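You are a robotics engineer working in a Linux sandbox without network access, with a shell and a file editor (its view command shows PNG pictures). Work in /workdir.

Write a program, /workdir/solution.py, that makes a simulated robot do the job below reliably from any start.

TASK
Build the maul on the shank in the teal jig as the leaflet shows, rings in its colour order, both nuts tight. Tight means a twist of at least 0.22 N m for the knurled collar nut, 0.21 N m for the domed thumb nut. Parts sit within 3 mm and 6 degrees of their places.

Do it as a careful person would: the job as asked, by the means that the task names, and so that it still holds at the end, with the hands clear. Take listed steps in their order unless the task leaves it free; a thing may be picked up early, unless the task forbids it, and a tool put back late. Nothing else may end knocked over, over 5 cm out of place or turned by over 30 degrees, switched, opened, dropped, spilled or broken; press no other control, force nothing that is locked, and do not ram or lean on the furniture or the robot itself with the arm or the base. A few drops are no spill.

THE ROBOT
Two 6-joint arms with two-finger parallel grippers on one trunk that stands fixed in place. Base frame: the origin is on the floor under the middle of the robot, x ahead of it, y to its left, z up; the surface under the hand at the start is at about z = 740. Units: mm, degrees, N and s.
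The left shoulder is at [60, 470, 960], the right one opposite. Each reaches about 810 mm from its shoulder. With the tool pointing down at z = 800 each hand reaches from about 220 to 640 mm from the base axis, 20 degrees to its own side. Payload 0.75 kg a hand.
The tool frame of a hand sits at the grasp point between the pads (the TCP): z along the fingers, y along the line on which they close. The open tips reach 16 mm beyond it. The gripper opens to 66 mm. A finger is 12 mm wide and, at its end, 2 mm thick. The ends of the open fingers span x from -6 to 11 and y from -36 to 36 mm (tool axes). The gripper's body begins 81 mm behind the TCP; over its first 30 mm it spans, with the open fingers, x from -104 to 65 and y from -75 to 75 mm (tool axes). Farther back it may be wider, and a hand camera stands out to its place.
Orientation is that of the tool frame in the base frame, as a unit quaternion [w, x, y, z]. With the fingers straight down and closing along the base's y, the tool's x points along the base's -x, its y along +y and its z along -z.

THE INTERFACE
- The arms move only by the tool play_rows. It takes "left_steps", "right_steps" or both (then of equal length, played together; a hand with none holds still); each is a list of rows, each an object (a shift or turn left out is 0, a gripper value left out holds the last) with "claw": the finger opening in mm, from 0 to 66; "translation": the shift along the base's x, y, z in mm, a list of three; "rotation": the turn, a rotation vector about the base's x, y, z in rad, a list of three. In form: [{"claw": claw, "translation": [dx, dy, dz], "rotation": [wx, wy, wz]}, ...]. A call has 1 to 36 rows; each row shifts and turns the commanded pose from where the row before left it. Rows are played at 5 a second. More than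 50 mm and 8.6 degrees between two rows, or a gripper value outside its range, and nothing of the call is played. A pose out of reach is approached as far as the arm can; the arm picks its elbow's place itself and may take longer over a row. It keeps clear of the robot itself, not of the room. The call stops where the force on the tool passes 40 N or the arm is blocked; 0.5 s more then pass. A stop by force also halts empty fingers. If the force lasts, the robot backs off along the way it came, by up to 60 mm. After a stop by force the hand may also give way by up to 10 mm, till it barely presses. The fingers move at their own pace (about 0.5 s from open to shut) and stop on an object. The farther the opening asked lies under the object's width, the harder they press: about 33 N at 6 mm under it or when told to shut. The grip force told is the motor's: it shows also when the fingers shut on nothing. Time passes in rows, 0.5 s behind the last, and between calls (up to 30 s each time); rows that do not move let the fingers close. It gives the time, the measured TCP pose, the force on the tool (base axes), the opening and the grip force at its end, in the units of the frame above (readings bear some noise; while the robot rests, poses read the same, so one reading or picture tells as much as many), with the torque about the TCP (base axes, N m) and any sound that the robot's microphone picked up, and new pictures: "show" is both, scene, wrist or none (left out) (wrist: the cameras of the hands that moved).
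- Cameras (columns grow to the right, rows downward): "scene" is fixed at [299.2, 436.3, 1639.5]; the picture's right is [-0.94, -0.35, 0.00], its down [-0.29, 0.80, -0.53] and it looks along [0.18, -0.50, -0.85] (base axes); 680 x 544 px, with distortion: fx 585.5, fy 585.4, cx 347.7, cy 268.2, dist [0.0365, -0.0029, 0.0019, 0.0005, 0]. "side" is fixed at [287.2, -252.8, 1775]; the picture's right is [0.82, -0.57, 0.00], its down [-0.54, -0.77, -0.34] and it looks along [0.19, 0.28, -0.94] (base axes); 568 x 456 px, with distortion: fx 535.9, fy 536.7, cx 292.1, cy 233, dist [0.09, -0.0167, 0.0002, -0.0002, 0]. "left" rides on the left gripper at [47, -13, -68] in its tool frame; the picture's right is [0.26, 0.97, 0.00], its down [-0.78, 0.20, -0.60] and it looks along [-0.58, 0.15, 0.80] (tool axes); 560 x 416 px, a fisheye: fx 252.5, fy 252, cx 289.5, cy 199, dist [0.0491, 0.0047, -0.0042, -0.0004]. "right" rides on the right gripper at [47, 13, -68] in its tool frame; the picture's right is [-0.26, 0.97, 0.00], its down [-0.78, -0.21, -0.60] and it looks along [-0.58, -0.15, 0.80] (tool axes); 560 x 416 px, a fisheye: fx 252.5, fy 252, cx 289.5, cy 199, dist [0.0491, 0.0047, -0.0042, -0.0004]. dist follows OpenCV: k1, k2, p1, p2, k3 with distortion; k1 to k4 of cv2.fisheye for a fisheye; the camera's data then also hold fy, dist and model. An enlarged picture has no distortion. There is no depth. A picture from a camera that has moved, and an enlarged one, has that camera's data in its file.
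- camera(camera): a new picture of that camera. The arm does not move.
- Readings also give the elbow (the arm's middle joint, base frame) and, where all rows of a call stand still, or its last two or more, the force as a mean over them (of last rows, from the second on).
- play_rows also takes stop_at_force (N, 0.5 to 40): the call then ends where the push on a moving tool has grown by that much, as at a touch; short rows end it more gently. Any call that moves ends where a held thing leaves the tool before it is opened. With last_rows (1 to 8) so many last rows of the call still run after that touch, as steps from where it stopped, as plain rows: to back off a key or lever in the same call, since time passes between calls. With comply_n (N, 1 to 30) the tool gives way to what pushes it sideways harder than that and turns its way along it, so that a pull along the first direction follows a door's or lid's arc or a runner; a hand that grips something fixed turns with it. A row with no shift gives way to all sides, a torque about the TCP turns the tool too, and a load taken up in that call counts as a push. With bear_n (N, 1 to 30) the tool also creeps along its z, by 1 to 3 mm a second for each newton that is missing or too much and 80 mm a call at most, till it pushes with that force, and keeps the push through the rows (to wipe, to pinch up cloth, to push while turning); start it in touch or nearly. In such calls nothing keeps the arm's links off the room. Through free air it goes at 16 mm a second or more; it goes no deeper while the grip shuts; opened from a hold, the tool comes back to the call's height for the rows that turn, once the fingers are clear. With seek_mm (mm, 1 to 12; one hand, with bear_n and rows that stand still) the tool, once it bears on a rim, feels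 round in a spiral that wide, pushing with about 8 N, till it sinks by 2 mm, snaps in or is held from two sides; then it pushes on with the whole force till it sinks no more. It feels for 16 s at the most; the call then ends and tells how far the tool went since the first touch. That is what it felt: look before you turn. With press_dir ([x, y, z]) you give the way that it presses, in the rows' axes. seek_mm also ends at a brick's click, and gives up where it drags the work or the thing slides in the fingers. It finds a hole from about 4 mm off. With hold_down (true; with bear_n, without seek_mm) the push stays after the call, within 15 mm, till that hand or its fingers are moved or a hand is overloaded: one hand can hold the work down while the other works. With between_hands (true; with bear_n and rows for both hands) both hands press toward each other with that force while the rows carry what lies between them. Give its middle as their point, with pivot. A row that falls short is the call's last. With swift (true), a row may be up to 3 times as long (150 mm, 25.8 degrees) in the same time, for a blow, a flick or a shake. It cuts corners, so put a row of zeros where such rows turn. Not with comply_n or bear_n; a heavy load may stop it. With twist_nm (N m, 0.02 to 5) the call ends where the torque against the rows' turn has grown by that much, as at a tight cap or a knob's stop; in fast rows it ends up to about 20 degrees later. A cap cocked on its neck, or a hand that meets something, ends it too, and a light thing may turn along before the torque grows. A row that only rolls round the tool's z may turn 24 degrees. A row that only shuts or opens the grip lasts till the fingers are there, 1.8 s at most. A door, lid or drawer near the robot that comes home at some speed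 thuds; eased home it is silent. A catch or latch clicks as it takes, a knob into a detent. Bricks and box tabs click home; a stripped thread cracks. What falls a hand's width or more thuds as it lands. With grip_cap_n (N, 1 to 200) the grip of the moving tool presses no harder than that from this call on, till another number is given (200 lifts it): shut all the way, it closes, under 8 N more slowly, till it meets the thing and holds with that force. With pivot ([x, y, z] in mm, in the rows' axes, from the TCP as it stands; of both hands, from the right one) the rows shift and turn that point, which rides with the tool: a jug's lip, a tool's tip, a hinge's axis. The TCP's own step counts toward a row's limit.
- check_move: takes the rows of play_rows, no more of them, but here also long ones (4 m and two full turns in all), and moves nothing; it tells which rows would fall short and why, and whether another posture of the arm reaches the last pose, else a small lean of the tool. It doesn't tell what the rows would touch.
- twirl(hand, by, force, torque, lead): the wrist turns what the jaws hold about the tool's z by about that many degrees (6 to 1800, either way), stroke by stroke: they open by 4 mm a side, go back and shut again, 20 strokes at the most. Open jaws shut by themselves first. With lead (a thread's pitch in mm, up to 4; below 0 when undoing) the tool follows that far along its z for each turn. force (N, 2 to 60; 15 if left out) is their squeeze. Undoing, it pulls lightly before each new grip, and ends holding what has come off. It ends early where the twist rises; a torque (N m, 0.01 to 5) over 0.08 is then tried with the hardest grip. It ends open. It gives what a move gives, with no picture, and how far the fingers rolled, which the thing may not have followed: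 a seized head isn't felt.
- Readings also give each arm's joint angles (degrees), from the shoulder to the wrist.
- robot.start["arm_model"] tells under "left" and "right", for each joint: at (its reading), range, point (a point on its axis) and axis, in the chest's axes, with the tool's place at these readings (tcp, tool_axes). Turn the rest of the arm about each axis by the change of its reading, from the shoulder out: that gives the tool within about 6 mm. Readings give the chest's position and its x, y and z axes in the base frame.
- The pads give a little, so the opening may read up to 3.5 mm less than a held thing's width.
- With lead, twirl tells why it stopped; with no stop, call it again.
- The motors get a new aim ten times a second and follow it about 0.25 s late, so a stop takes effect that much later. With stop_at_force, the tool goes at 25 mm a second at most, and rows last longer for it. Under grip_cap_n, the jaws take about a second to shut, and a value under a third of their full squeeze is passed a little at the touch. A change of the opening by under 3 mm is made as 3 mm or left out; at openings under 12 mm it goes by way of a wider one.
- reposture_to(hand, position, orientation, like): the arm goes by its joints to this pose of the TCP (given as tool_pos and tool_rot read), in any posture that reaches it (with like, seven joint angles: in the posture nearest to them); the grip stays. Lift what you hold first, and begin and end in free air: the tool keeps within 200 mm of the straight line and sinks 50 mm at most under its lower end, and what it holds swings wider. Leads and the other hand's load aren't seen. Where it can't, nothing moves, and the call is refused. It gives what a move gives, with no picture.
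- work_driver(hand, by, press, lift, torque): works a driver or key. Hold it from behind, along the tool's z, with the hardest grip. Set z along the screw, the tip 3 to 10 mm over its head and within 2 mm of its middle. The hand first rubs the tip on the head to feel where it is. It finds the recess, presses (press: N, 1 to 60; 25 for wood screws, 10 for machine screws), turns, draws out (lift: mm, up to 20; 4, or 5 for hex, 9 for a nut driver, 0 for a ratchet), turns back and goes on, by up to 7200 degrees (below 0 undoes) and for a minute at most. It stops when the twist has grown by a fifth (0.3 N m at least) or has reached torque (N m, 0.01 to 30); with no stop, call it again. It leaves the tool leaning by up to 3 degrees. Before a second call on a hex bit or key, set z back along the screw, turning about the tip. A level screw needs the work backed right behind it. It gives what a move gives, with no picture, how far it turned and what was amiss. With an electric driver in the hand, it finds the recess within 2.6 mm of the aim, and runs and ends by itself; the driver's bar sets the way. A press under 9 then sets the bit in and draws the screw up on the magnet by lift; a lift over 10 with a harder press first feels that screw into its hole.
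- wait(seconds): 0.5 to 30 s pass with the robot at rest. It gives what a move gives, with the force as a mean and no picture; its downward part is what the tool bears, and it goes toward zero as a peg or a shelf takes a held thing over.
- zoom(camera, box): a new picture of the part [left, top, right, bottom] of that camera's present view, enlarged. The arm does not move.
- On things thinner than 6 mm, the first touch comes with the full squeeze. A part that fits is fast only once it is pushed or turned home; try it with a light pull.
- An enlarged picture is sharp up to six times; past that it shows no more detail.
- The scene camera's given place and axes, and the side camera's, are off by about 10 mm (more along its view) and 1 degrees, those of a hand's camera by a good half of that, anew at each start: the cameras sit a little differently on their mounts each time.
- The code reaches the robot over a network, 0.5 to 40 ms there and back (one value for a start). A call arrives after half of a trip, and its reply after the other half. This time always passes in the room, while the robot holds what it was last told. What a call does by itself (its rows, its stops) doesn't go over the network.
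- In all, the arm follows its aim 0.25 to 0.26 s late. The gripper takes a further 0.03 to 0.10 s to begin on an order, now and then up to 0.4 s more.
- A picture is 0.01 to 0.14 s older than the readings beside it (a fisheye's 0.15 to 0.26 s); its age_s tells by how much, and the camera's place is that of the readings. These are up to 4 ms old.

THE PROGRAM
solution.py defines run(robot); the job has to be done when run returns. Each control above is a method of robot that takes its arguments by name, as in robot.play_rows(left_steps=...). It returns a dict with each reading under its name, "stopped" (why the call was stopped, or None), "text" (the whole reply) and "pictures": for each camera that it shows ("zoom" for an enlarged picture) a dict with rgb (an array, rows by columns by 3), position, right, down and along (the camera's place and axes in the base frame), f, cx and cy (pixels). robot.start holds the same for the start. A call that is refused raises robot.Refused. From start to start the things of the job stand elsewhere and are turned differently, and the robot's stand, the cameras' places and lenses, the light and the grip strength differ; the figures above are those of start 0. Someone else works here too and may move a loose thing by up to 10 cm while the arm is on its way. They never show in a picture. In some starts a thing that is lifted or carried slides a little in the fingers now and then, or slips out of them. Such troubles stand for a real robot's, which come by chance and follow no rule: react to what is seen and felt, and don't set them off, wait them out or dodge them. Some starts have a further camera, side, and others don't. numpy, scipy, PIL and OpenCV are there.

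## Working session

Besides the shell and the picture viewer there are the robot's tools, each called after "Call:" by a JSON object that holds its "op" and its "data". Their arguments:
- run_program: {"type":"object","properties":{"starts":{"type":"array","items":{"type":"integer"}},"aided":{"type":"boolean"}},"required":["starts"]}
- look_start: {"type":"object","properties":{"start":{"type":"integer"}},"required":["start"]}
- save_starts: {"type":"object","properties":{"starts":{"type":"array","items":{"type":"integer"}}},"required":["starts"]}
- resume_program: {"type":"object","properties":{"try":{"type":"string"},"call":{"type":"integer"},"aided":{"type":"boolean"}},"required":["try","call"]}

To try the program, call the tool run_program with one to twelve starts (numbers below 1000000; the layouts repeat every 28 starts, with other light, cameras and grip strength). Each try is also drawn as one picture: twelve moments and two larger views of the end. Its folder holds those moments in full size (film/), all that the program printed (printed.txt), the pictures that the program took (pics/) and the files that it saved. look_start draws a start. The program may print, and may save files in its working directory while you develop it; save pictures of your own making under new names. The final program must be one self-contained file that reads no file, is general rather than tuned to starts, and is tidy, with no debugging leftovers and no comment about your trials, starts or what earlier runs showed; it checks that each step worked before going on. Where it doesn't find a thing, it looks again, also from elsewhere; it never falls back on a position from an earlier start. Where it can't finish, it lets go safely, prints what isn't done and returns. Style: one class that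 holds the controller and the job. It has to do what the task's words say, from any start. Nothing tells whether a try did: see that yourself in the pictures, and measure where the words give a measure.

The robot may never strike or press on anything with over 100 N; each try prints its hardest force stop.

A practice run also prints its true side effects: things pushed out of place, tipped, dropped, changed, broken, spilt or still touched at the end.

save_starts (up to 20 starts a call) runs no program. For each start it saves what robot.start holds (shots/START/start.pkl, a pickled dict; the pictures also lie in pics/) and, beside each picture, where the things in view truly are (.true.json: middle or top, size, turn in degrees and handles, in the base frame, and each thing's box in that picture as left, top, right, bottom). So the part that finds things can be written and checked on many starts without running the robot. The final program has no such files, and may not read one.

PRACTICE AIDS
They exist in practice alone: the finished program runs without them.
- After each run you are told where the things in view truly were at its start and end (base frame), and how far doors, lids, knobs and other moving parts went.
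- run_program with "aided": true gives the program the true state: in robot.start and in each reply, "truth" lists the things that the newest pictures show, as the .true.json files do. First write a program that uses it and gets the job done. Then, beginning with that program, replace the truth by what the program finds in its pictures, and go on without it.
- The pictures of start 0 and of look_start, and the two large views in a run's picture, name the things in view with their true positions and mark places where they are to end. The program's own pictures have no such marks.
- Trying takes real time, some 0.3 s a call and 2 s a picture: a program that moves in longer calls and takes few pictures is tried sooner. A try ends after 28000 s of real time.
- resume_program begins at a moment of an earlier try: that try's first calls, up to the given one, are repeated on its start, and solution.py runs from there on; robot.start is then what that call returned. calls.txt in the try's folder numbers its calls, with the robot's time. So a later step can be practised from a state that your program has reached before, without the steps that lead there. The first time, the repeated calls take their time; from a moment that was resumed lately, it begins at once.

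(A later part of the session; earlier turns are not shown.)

```bash
cd /workdir && wc -l src/*.py dev/*.py && cat src/a_head.py src/b_kin.py
```

```text
    77 src/a_head.py
   147 src/b_kin.py
   148 src/c_vis.py
   186 src/d_parts.py
   103 src/e_ctl.py
   208 src/f_job.py
    27 dev/a1.py
     8 dev/a10.py
    13 dev/a2.py
    11 dev/a3.py
    54 dev/a4.py
    31 dev/a5.py
    13 dev/a6.py
    47 dev/a7.py
    21 dev/a8.py
    13 dev/a9.py
    18 dev/b1.py
    11 dev/b10.py
     4 dev/b2.py
    46 dev/b3.py
    34 dev/b4.py
    31 dev/b5.py
    30 dev/b6.py
    24 dev/b7.py
    32 dev/b8.py
    20 dev/b9.py
    40 dev/base.py
    31 dev/base2.py
    16 dev/e1.py
    22 dev/e2.py
    21 dev/e3.py
    43 dev/e4.py
    39 dev/e5.py
    18 dev/e6.py
    29 dev/e7.py
    38 dev/kin.py
    23 dev/lib.py
    14 dev/mont.py
     9 dev/plot.py
    14 dev/summ.py
    15 dev/t_kin.py
    46 dev/vis.py
    39 dev/wrap.py
  1814 total
"""Builds the leather-handled maul on the shank in the teal jig.

Neither arm gets over the shank with the tool straight down, so all parts are carried in a leaning
hand and the nuts are turned in strokes about the shank. The arms and hand cameras are calibrated
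on the things on the table, and each part is measured against the shank before it is threaded.
Lengths are in mm; angles are in rad unless a name or comment says degrees.
"""
from types import SimpleNamespace as Record

import cv2
import numpy as np
from scipy.ndimage import maximum_filter
from scipy.optimize import least_squares
from scipy.spatial import ConvexHull
from scipy.spatial.transform import Rotation

UP = np.array([0.0, 0.0, 1.0])
TABLE_Z = 740.0
BOARD_Z = 746.0
JIG_Z = 764.0
SEAT_Z = 765.0
TIP_Z = 958.0

# The arms: the six joints in use, their sag and friction in degrees (fixed, and per N m of load).
JOINTS = [0, 1, 3, 4, 5, 6]
SAG_PER_LOAD = np.radians([0, 0.15, 0.15, 0, 0.15, 0])
DRAG_PER_LOAD = np.radians([0, 0.10, 0.14, 0, 0, 0])
DRAG = np.radians([0.1, 0, 0, 0, 0.15, 0.2])
# How far off the six joints, the flex of three of them and the turn of the hand camera may be.
ERROR_SPREAD = np.radians([0.3, 1.2, 1.5, 3, 2.5, 2.5, 0.12, 0.12, 0.3, 0.35, 0.35, 0.35])

# A finger in the tool frame, with y counted outward from its pad.
FINGER_EDGES = [((-0.9, 0, 16), (-17.1, 4.4, -30), 14), ((-0.9, 0, 16), (8.8, 0, 16), 8),
                ((8.8, 2.5, 16), (15.0, 14.6, -14), 12)]
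FINGER_HULL = np.array([(x, y, 16) for x in (-1, 9) for y in (0, 2.5)] + [(x, y, -70) for x in (-31, 27) for y in (8, 37)])
PAD = np.array([3.5, 0.0, 9.0])
PAD_OVER_TIP = 8.6



def disc(radius, height, bore, chamfer=0.8):
    """The profile of a turned part with a bore: (radius, height) corners from its underside round to its top."""
    return np.array([(0, 0), (radius - chamfer, 0), (radius, chamfer), (radius, height - chamfer),
                     (radius - chamfer, height), (bore + chamfer, height), (bore, height - chamfer)])


def kind(profile, colour, shine=0.15, rest=0.0, grip=0.0):
    """A sort of part: its colour against the table's (red, blue, light), how much its light varies,
    how high above the board it rests and how high above its base the pads take it."""
    return Record(profile=profile, radius=profile[:, 0].max(), height=profile[:, 1].max(), colour=np.array(colour),
                  spread=np.array([0.1, 0.08 + 0.2 * abs(colour[1]), shine]), rest=rest, grip=grip)


SHANK = np.array([(8, 0), (8, 75), (5, 81), (5, 191), (3.5, 193), (0, 193)])
RING = disc(17, 10, 5.3, chamfer=0.7)
DOME = np.array([(0, 0), (13.3, 0), (14.2, 0.8), (14.2, 13.4), (12.6, 14.4), (10.6, 17.8), (5.5, 20), (0, 20.3)])
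KINDS = {
    "head": kind(disc(26, 60, 8.3, chamfer=1.5), (0.2, 0.08, 0.65), shine=0.2, grip=52),
    "washer": kind(disc(23, 6, 8.3), (0.2, 0.13, 0.1), shine=0.3, rest=8, grip=5),
    "collar nut": kind(disc(18.1, 16, 8.3), (0.4, -0.68, 0.2), shine=0.4, grip=12),
    "black ring": kind(RING, (0.25, 0.14, -0.66)),
    "red ring": kind(RING, (0.92, 0.06, -0.55)),
    "brown ring": kind(RING, (0.55, -0.12, -0.36)),
    "beige ring": kind(RING, (0.36, -0.14, 0.3)),
    "blue ring": kind(RING, (-0.02, 0.49, -0.22)),
    "green ring": kind(RING, (-0.06, -0.1, -0.15)),
    "pommel": kind(disc(18, 9, 5.3), (0.2, 0.13, 0.45), shine=0.3),
    "thumb nut": kind(DOME, (0.4, -0.62, 0.0), shine=0.3, grip=11),
}
TEAL = np.array([-0.08, 0.28, -0.35])

# The leaflet's order, from the jig up.
LEAFLET = ["head", "washer", "collar nut", "black ring", "red ring", "brown ring", "beige ring", "brown ring",
           "beige ring", "brown ring", "red ring", "black ring", "pommel", "thumb nut"]

# Spots that cover the table in front of an arm: distance from its shoulder, and degrees toward the other arm.
SCAN = [(520, 28), (600, 45), (550, 0), (420, 70), (660, 20), (330, 35), (450, -30), (620, 70)]


# ---------------------------------------------------------------- kinematics

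def unit(vector):
    return vector / (np.linalg.norm(vector, axis=-1, keepdims=True) + 1e-12)


def turn(rotvec):
    """The matrix of a rotation vector."""
    return cv2.Rodrigues(np.asarray(rotvec, float))[0]


def level(heading):
    """The level direction with this heading."""
    return np.array([np.cos(heading), np.sin(heading), 0.0])


def heading_of(vector):
    return np.arctan2(vector[1], vector[0])


def at_height(point, z):
    return np.array([point[0], point[1], z], float)


def leaning(degrees, point=(0, 0, 0)):
    """A hold: a point of the tool frame, and the direction in it that is to point up."""
    lean = np.radians(degrees)
    return Record(point=np.array(point, float), up=np.array([-np.sin(lean), 0, -np.cos(lean)]))


def make_arm(start, side):
    model, picture = start["arm_model"][side], start["pictures"][side]
    chest = np.array(start["chest position"])
    arm = Record(side=side, picture=picture, zero=np.radians(model["at"])[JOINTS], limits=np.radians(model["range"])[JOINTS],
                 points=np.array(model["point"])[JOINTS] + chest, axes=unit(np.array(model["axis"])[JOINTS]),
                 tcp=np.array(model["tcp"]) + chest,
                 tool=Rotation.from_matrix(np.transpose(model["tool_axes"])).as_matrix(),
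                 errors=np.zeros(12), offset=np.zeros(6), flex=np.zeros(6), trend=np.zeros(6), trim=np.zeros((2, 6)),
                 sightings=[], things=[], aim=None, in_step=False, opening=66.0)
    arm.q, arm.shoulder = arm.zero.copy(), arm.points[1]
    arm.eye = arm.tool.T @ (picture["position"] - arm.tcp)
    arm.eye_axes = arm.tool.T @ camera_axes(picture)
    return arm


def chain(arm, q):
    """The tool's place and axes at these joint angles, and each joint's place and axis."""
    rotation, shift = np.eye(3), np.zeros(3)
    points, axes = np.empty((6, 3)), np.empty((6, 3))
    for i in range(6):
        points[i], axes[i] = rotation @ arm.points[i] + shift, rotation @ arm.axes[i]
        rotation = rotation @ turn(arm.axes[i] * (q[i] - arm.zero[i]))
        shift = points[i] - rotation @ arm.points[i]
    return rotation @ arm.tcp + shift, rotation @ arm.tool, points, axes


def joint_loads(arm, q):
    """Roughly what the arm's own weight puts on each joint, in N m."""
    _, tool, points, axes = chain(arm, q)
    centres = np.vstack([(points[1:-1] + points[2:]) / 2, points[5] - 25 * tool[:, 0]])
    weights = np.triu(np.ones((6, 5)), -1) * [8.0, 3.2, 4.0, 1.1, 6.0]
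    levers = (weights @ centres - weights.sum(1)[:, None] * points) / 1000
    return axes[:, 1] * levers[:, 0] - axes[:, 0] * levers[:, 1]


def true_chain(arm, q):
    """Like chain, for where the arm really is when its motors read q."""
    return chain(arm, q + arm.offset + arm.flex * joint_loads(arm, q))


def read_joints(arm, reply):
    """The joint angles of a reply, refined by its finer tool pose."""
    q = np.radians(reply[arm.side + "_joint angles"])[JOINTS]
    tcp, tool, points, axes = chain(arm, q)
    told = Rotation.from_quat(np.roll(reply[arm.side + "_tool_rot"], -1)).as_matrix()
    miss = np.r_[(reply[arm.side + "_tool_pos"] - tcp) / 200, Rotation.from_matrix(told @ tool.T).as_rotvec()]
    jacobian = np.vstack([np.cross(axes, tcp - points).T / 200, axes.T])
    return q + np.linalg.solve(jacobian.T @ jacobian + np.eye(6), jacobian.T @ miss)


def solve(arm, q, hold, target, heading=None, in_plane=False):
    """Joint angles near q that bring a hold upright to a target, or None.

    The turn about the vertical is set by heading, or by an unrolled forearm (in_plane), or left free.
    """
    q = np.array(q, float)
    for _ in range(60):
        tcp, tool, points, axes = true_chain(arm, q)
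        place, up = tcp + tool @ hold.point, tool @ hold.up
        miss = np.r_[target - place, -200 * up[:2]]
        jacobian = np.vstack([np.cross(axes, place - points).T, 200 * np.cross(axes, up).T[:2]])
        if heading is not None:
            miss = np.r_[miss, 200 * np.angle(np.exp(1j * (heading + np.pi / 2 - heading_of(tool[:, 1]))))]
            jacobian = np.vstack([jacobian, 200 * axes[:, 2]])
        elif in_plane:
            miss = np.r_[miss, -200 * q[3]]
            jacobian = np.vstack([jacobian, 200 * np.eye(6)[3]])
        if np.linalg.norm(miss) < 0.02:
            inside = np.all((q > arm.limits[:, 0] + 0.1) & (q < arm.limits[:, 1] - 0.1))
            return q if inside and q[2] > np.radians(30) else None
        step = jacobian.T @ np.linalg.solve(jacobian @ jacobian.T + 4 * np.eye(len(miss)), miss)
        q += step * min(1.0, 0.25 / np.abs(step).max())
    return None


def posture(arm, hold, target, heading=None):
    """Elbow-up joint angles for a hold at a target, or None if that is out of reach."""
    outward = heading_of(target - arm.shoulder)
    q = solve(arm, [outward * arm.axes[0, 2], 0.5, 1.5, 0, 0.6, 0], hold, target, in_plane=True)
    if heading is not None:
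        for share in (0.25, 0.5, 0.75, 1.0):
            q = None if q is None else solve(arm, q, hold, target, outward + share * (heading - outward))
    return q


def ease(count):
    """Shares of a move for so many rows, with a soft start and end."""
    speeds = np.minimum(np.minimum(np.arange(count) + 0.5, count - np.arange(count) - 0.5), 3.0)
    return np.cumsum(speeds) / speeds.sum()


def straight_path(arm, start, goal, point, speed):
    """Joint angles, row by row, that take a point of the tool along a straight line."""
    ends = [true_chain(arm, q)[:2] for q in (start, goal)]
    first, last = [tcp + tool @ point for tcp, tool in ends]
    count = max(np.linalg.norm(last - first) / (speed / 5), np.abs(goal - start).max() / np.radians(7),
                Rotation.from_matrix(ends[0][1].T @ ends[1][1]).magnitude() / np.radians(5.5))
    path = []
    for share in ease(int(np.ceil(count + min(count, 3))) + 1)[:-1]:
        guess = start + share * (goal - start)
        hold = Record(point=point, up=unit((1 - share) * ends[0][1][2] + share * ends[1][1][2]))
        q = solve(arm, guess, hold, first + share * (last - first))
        path.append(guess if q is None else q)
    return path + [goal]


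def swing_path(arm, hold, target, first, last):
    """Joint angles, row by row, that swing a hold about the vertical at a target; None if out of reach."""
    outward = heading_of(target - arm.shoulder)
    path = [posture(arm, hold, target, outward + np.radians(first))]
    for share in ease(int(abs(last - first) / 7.5) + 4):
        if path[-1] is None:
            return None
        path.append(solve(arm, path[-1], hold, target, outward + np.radians(first + share * (last - first))))
    return None if path[-1] is None else path[1:]
```

```bash
cd /workdir && cat src/c_vis.py src/d_parts.py
```

```text
# ---------------------------------------------------------------- cameras

def camera_axes(picture):
    return Rotation.from_matrix(np.column_stack([picture["right"], picture["down"], picture["along"]])).as_matrix()


def make_view(picture):
    lab = cv2.cvtColor(cv2.GaussianBlur(picture["rgb"].astype(np.float32) / 255, (0, 0), 0.8), cv2.COLOR_RGB2Lab)
    green = picture["rgb"][(lab[..., 1] < -4) & (lab[..., 0] > 15)]
    return Record(rgb=picture["rgb"], lab=lab, table=np.log(np.median(green, axis=0) + 4) if len(green) > 99 else np.zeros(3), eye=np.array(picture["position"], float), axes=camera_axes(picture),
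                  focal=np.array([picture["f"], picture.get("fy", picture["f"])]),
                  centre=np.array([picture["cx"], picture["cy"]]), model=picture.get("model"),
                  dist=picture.get("dist"), blocks=[], fields={}, arm=None, q=None)


def lens(view, local):
    """Pixels of points in the camera's own axes."""
    k = view.dist
    if view.model == "fisheye":
        radius = np.hypot(local[..., 0], local[..., 1]) + 1e-9
        angle = np.arctan2(radius, local[..., 2])
        a2 = np.minimum(angle ** 2, 2.2)
        flat = local[..., :2] * (angle * (1 + a2 * (k[0] + a2 * (k[1] + a2 * (k[2] + a2 * k[3])))) / radius)[..., None]
    else:
        flat = local[..., :2] / np.maximum(local[..., 2:], 1e-3)
        if view.model:
            r2 = np.minimum((flat ** 2).sum(-1, keepdims=True), 1.5)
            flat = flat * (1 + r2 * (k[0] + r2 * k[1]))
    return flat * view.focal + view.centre


def project(view, points):
    return lens(view, (points - view.eye) @ view.axes)


def scale_at(view, point):
    """Pixels per mm at a point."""
    return view.focal[0] / np.linalg.norm(point - view.eye)


def sample(image, pixels):
    """Interpolated values of an image at an array of pixels."""
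    if not pixels.size:
        return np.zeros(pixels.shape[:-1] + image.shape[2:])
    grid = np.clip(pixels, -9, 9999).astype(np.float32).reshape(len(pixels), -1, 2)
    values = [cv2.remap(image, grid[i:i + 30000], None, cv2.INTER_LINEAR, borderMode=cv2.BORDER_REPLICATE)
              for i in range(0, len(grid), 30000)]
    return np.concatenate(values).reshape(pixels.shape[:-1] + image.shape[2:])


def block(view, points):
    """The faces of the hull round some points, in the camera's own axes."""
    return ConvexHull((points - view.eye) @ view.axes).equations


def in_sight(view, points):
    """Which points are inside the picture and not behind one of the view's blocks."""
    local = (points - view.eye) @ view.axes
    pixels = lens(view, local)
    seen = np.all((pixels > 4) & (pixels < np.array(view.rgb.shape[1::-1]) - 5), axis=-1)
    seen &= unit(local)[..., 2] > np.cos(np.radians(58))
    for faces in view.blocks:
        outside, rate = faces[:, 3] - 0.7, local @ faces[:, :3].T + 1e-12
        seen &= np.where(rate < 0, -outside / rate, 0).max(-1) >= np.where(rate > 0, -outside / rate, 1).min(-1)
    return seen


def edge_field(view, blur):
    """The doubled direction of the picture's edges, near 1 long on clear edges and 0 elsewhere."""
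    blur = max(1.0, round(2 * blur) / 2)
    if blur not in view.fields:
        dx, dy = [cv2.Sobel(view.lab, cv2.CV_32F, *order, scale=1 / 8) for order in ((1, 0), (0, 1))]
        xx, xy, yy = (dx * dx).sum(2), (dx * dy).sum(2), (dy * dy).sum(2)
        tensor = np.dstack([xx - yy, 2 * xy, xx + yy]) / np.sqrt(xx + yy + 0.3)[..., None]
        tensor = cv2.GaussianBlur(tensor, (0, 0), 0.7 * blur)
        view.fields[blur] = tensor[..., :2] / (tensor[..., 2:] + 1.5 / np.sqrt(blur))
    return view.fields[blur]


def across(view, points, tangents):
    """Pixels of points on an outline, and the outline's normals in the picture."""
    pixels = project(view, points)
    along = unit(project(view, points + 0.1 * tangents) - pixels)
    return pixels, along[..., ::-1] * [1, -1]


def edge_scores(view, points, tangents, shifts, blur):
    """How well each point of an outline lies along an edge, for each of its shifts."""
    normals = across(view, points, tangents)[1]
    doubled = np.c_[normals[:, 0] ** 2 - normals[:, 1] ** 2, 2 * normals[:, 0] * normals[:, 1]]
    return (sample(edge_field(view, blur), project(view, points + shifts[:, None])) * doubled).sum(2)


def nearest_edges(view, points, tangents, reach):
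    """The edge pixels within reach across an outline, the outline's normals, and a weight for each."""
    pixels, normals = across(view, points, tangents)
    steps = np.arange(-np.ceil(reach) - 1.5, np.ceil(reach) + 1.6, 0.5)
    strips = sample(view.lab, pixels[:, None] + steps[:, None] * normals[:, None])
    slopes, steps = np.linalg.norm(strips[:, 2:] - strips[:, :-2], axis=2), steps[2:-2]
    before, here, after = slopes[:, :-2], slopes[:, 1:-1], slopes[:, 2:]
    peaks = here * ((here >= before) & (here >= after))
    best = np.arange(len(pixels)), np.argmax(np.sqrt(peaks) * np.exp(-0.5 * (steps / reach) ** 2), axis=1)
    bend = np.minimum(before[best] - 2 * here[best] + after[best], -1e-6)
    found = steps[best[1]] + np.clip(0.25 * (before[best] - after[best]) / bend, -0.5, 0.5)
    return pixels + normals * found[:, None], normals, peaks[best] ** 2 / (peaks[best] ** 2 + 4)


def grid(reaches, step):
    """Shifts that fill a box with these half sizes."""
    axes = [np.arange(-np.floor(reach / step), np.floor(reach / step) + 1) * step for reach in reaches]
    return np.stack(np.meshgrid(*axes, indexing="ij"), -1).reshape(-1, 3)


def finger_outline(opening):
    """Points and tangents along the edges of both fingers, and a point inside the finger for each."""
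    points, tangents, insides = [], [], []
    for side in (-1, 1):
        for first, last, count in FINGER_EDGES:
            first, last, inside = (np.array([first, last, (4, 0, 4)]) + [0, opening / 2, 0]) * [1, side, 1]
            points.append(first + (last - first) * np.linspace(0.12, 0.88, count)[:, None])
            tangents.append(np.tile(unit(last - first), (count, 1)))
            insides.append(np.tile(inside, (count, 1)))
    return np.vstack(points), np.vstack(tangents), np.vstack(insides)


def fit_mount(view, opening):
    """Moves a hand camera's view, given in the tool frame, to where the open fingers show it to be."""
    points, tangents, insides = finger_outline(opening)
    pixels, normals = across(view, points, tangents)
    normals *= np.sign(((pixels - project(view, insides)) * normals).sum(1, keepdims=True))
    shifts = grid((18, 18, 18), 1.2)
    pixels, light = project(view, points - shifts[:, None]), np.minimum(view.lab[..., 0], 40)
    contrast = (sample(light, pixels + 3 * normals) - sample(light, pixels - 3 * normals)).sum(1)
    eye, axes, change = view.eye, view.axes, np.r_[shifts[contrast.argmax()], 0, 0, 0]

    def misses(change, edges, normals, weights):
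        view.eye, view.axes = eye + change[:3], turn(np.radians(change[3:])) @ axes
        gaps = ((project(view, points) - edges) * normals).sum(1) * weights
        return np.r_[gaps / 0.3, change[:3] / 8, change[3:] / 0.4]

    view.eye = eye + change[:3]
    for reach in (6, 3, 2):
        found = nearest_edges(view, points, tangents, reach)
        change = least_squares(misses, change, args=found, loss="cauchy", f_scale=reach).x
        left = misses(change, *found)
    return np.median(np.abs(left)) * 0.3


# ---------------------------------------------------------------- turned parts in pictures

def outline(profile, base, axis, eye):
    """Points and tangents along the edges and the silhouette that a turned part shows to an eye."""
    rise = (eye - base) @ axis
    front = eye - base - rise * axis
    distance = np.linalg.norm(front)
    normals = unit(np.diff(profile, axis=0)[:, ::-1] * [1, -1])
    points, tangents = [], []
    for i, (radius, height) in enumerate(profile):
        angles = np.linspace(0, 2 * np.pi, int(10 * np.sqrt(radius)), endpoint=False)
        faces = normals[max(i - 1, 0):i + 1]
        facing = np.outer(distance * np.cos(angles) - radius, faces[:, 0]) + (rise - height) * faces[:, 1] > 0
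        smooth = len(faces) == 2 and faces[0, 0] < 0.99
        angles = angles[facing.any(1) & ~(facing.all(1) & smooth)]
        points.append(np.c_[radius * np.cos(angles), radius * np.sin(angles), height + 0 * angles])
        tangents.append(np.c_[-np.sin(angles), np.cos(angles), 0 * angles])
    for low, high, (outward, upward) in zip(profile, profile[1:], normals):
        cosine = (low[0] - upward * (rise - low[1]) / max(outward, 1e-6)) / distance
        if abs(cosine) < 1:
            count = int(2 * np.sqrt(np.linalg.norm(high - low)))
            for sine in np.sqrt(1 - cosine ** 2) * np.array([-1, 1]):
                first, last = np.array([low, high])[:, [0, 0, 1]] * [cosine, sine, 1]
                points.append(first + (last - first) * (np.arange(count)[:, None] + 0.5) / count)
                tangents.append(np.tile(unit(last - first), (count, 1)))
    frame = np.array([unit(front), np.cross(axis, unit(front)), axis])
    return base + np.vstack(points) @ frame, np.vstack(tangents) @ frame


def seen_outline(view, profile, base, axis=UP):
    """The part of the outline that is in sight, and its share of the whole."""
    points, tangents = outline(profile, base, axis, view.eye)
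    seen = in_sight(view, points)
    return points[seen], tangents[seen], seen.mean()


def match(views, profile, base, shifts, blur, axis=UP):
    """For each shift, how well the part's outline lies on edges that are blurred by so many mm: 0 to 1."""
    total, count = np.zeros(len(shifts)), 0
    for view in views:
        points, tangents, _ = seen_outline(view, profile, base, axis)
        total += edge_scores(view, points, tangents, shifts, blur * scale_at(view, base)).sum(1)
        count += len(points)
    return total / max(count, 25)


def best_place(views, profile, base, reaches, step=1.0, axis=UP):
    shifts = grid(reaches, step)
    return base + shifts[match(views, profile, base, shifts, step, axis).argmax()]


def soften(misses, scale):
    """Takes the weight off large misses in a least-squares fit."""
    return np.sign(misses) * scale * np.sqrt(np.log1p((misses / scale) ** 2))


def fit_part(views, profile, base, slack, tilt_slack=1e-4, expected=None, axis=UP):
    """Fits a part near base to the views' edges. It is expected to within slack, and upright to within tilt_slack."""
    expected = base if expected is None else expected

    def misses(change):
        rotation = turn([*change[3:], 0])
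        gaps = [((project(view, base + change[:3] + (points - base) @ rotation.T) - edges) * normals).sum(1) * weights
                for view, points, edges, normals, weights in marks]
        return np.r_[soften(np.concatenate(gaps), 1) / 2, (base + change[:3] - expected) / slack,
                     np.cross(UP, rotation @ axis)[:2] / tilt_slack]

    for reach in (1.5, 0.8, 0.5):
        marks = []
        for view in views:
            points, tangents, _ = seen_outline(view, profile, base, axis)
            if len(points):
                scale = scale_at(view, points.mean(0))
                edges, normals, weights = nearest_edges(view, points, tangents, max(1.5, reach * scale))
                weights *= np.clip(2 * edge_scores(view, points, tangents, np.zeros((1, 3)), reach * scale)[0], 0, 1)
                marks.append((view, points, edges, normals, weights / np.hypot(0.35, 0.1 * scale)))
        if not marks:
            return Record(base=base, axis=axis, score=0.0, share=0.0)
        result = least_squares(misses, np.zeros(5), x_scale="jac", ftol=1e-4, max_nfev=15)
        base, axis = base + result.x[:3], turn([*result.x[3:], 0]) @ axis
    return Record(base=base, axis=axis, score=match(views, profile, base, np.zeros((1, 3)), 0.3, axis)[0],
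                  share=max(seen_outline(view, profile, base, axis)[2] for view in views),
                  covariance=np.linalg.inv(result.jac.T @ result.jac))


def candidates(view, profile, centre, reach):
    """Places on a level square round centre where the view may show an upright part, the likeliest first."""
    found = []
    for tile in centre + grid((reach + 20, reach + 20, 0), 40):
        if in_sight(view, tile + grid((20, 20, 0), 20)).any():
            shifts = grid((22, 22, 0), 2)
            scores = edge_scores(view, *outline(profile, tile, UP, view.eye), shifts, 1.5 * scale_at(view, tile)).mean(1)
            peaks = (scores == maximum_filter(scores.reshape(23, 23), 7).ravel()) & (np.abs(shifts).max(1) < 21)
            found += [(scores[i], tile + shifts[i]) for i in np.flatnonzero(peaks & (scores > 0.2))]
    places = []
    for _, place in sorted(found, key=lambda item: -item[0]):
        if all(np.linalg.norm(place - other) > 12 for other in places):
            places.append(place)
    return places


def tint(view, rgb):
    """Colours against that of the table, as logarithms: red over green, blue over green, and green."""
    return (np.log(rgb + 4.0) - view.table) @ np.array([[1, 0, 0], [-1, -1, 1], [0, 1, 0]])


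def colour_miss(view, sort, base, axis=UP):
    """How far the colour on top of a part is from that of a sort, in spreads."""
    radius, height = sort.profile[4:6].mean(0)
    spokes = unit(np.cross(axis, [level(a) + [0, 0, 0.01] for a in np.linspace(0, 2 * np.pi, 24, endpoint=False)]))
    points = base + height * axis + radius * spokes
    points = points[in_sight(view, points)]
    if len(points) < 6:
        return np.inf
    return np.linalg.norm((tint(view, np.median(sample(view.rgb, project(view, points)), axis=0)) - sort.colour) / sort.spread)


def detect(view, centre, reach):
    """The upright parts that a view shows on the table round centre."""
    found, places = [], {}
    for name, sort in KINDS.items():
        if id(sort.profile) not in places:
            places[id(sort.profile)] = candidates(view, sort.profile, at_height(centre, BOARD_Z + sort.rest), reach)
        for place in [p for p in places[id(sort.profile)] if colour_miss(view, sort, p) < 3][:6]:
            part = fit_part([view], sort.profile, place, np.array([20, 20, 6]), tilt_slack=0.06)
            part.name, part.view = name, view
            part.merit = part.score - 0.02 * colour_miss(view, sort, part.base) ** 2
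            if part.merit > 0.42 and part.share > 0.7:
                found.append(part)
    parts = []
    for part in sorted(found, key=lambda part: -part.merit):
        if all(np.linalg.norm((part.base - other.base)[:2]) > 24 for other in parts):
            parts.append(part)
    return parts


def teal_spot(view):
    """The middle of the largest teal patch on the table, and how much of its surroundings is teal."""
    x, y = np.meshgrid(np.arange(250, 850, 4.0), np.arange(-600, 600, 4.0))
    points = np.dstack([x, y, np.full_like(x, (TABLE_Z + JIG_Z) / 2)])
    teal = np.linalg.norm((tint(view, sample(view.rgb, project(view, points))) - TEAL) / [0.15, 0.13, 0.7], axis=2) < 1
    shares = cv2.GaussianBlur((teal & in_sight(view, points)).astype(np.float32), (0, 0), 10)
    return points.reshape(-1, 3)[shares.argmax()], shares.max()


# ---------------------------------------------------------------- calibration

def place_view(view):
    """Sets a hand camera's view to where the calibrated arm had that camera."""
    tcp, tool = true_chain(view.arm, view.q)[:2]
    view.eye, view.axes = tcp + tool @ view.arm.eye, tool @ view.arm.eye_axes


def sighting(view, part, thing):
    """A fitted part in the camera's own axes, as a measurement of an upright thing."""
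    range_error = np.r_[(part.base - view.eye) * 0.025 / scale_at(view, part.base), 0, 0]
    covariance = part.covariance + np.diag([0.5, 0.5, 0.5, 0.004, 0.004]) ** 2 + np.outer(range_error, range_error)
    return Record(view=view, thing=thing, base=(part.base - view.eye) @ view.axes, axis=part.axis @ view.axes,
                  weights=np.linalg.inv(np.linalg.cholesky(covariance)))


def calibrate(arm):
    """Fits the arm's joint errors, its camera's turn on the mount and the things' places to its sightings."""
    things = list({id(seen.thing): seen.thing for seen in arm.sightings}.values())
    views = list({id(seen.view): seen.view for seen in arm.sightings}.values())

    def misses(values, scale):
        errors = values[:12] * ERROR_SPREAD
        arm.offset, arm.flex[[1, 2, 4]], mount = errors[:6], errors[6:9], turn(errors[9:])
        arm.eye, arm.eye_axes = PAD + mount @ (arm.mount[0] - PAD), mount @ arm.mount[1]
        for view in views:
            place_view(view)
        for thing, place in zip(things, values[12:].reshape(-1, 2)):
            thing.base = at_height(place, thing.base[2])
        gaps = np.array([seen.weights @ np.r_[seen.view.eye + seen.view.axes @ seen.base - seen.thing.base,
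                                              (seen.view.axes @ seen.axis)[1::-1] * [-1, 1]] for seen in arm.sightings])
        sizes = np.linalg.norm(gaps, axis=1, keepdims=True) + 1e-9
        return np.r_[(gaps * soften(sizes, scale) / sizes).ravel(), values[:12]]

    values = np.concatenate([arm.errors] + [thing.base[:2] for thing in things])
    for scale in (30, 3):
        values = least_squares(misses, values, args=(scale,), x_scale="jac", ftol=1e-4, max_nfev=30).x
    arm.errors = values[:12]
    return np.linalg.norm(misses(values, 1e3)[:-12].reshape(-1, 5), axis=1)
```

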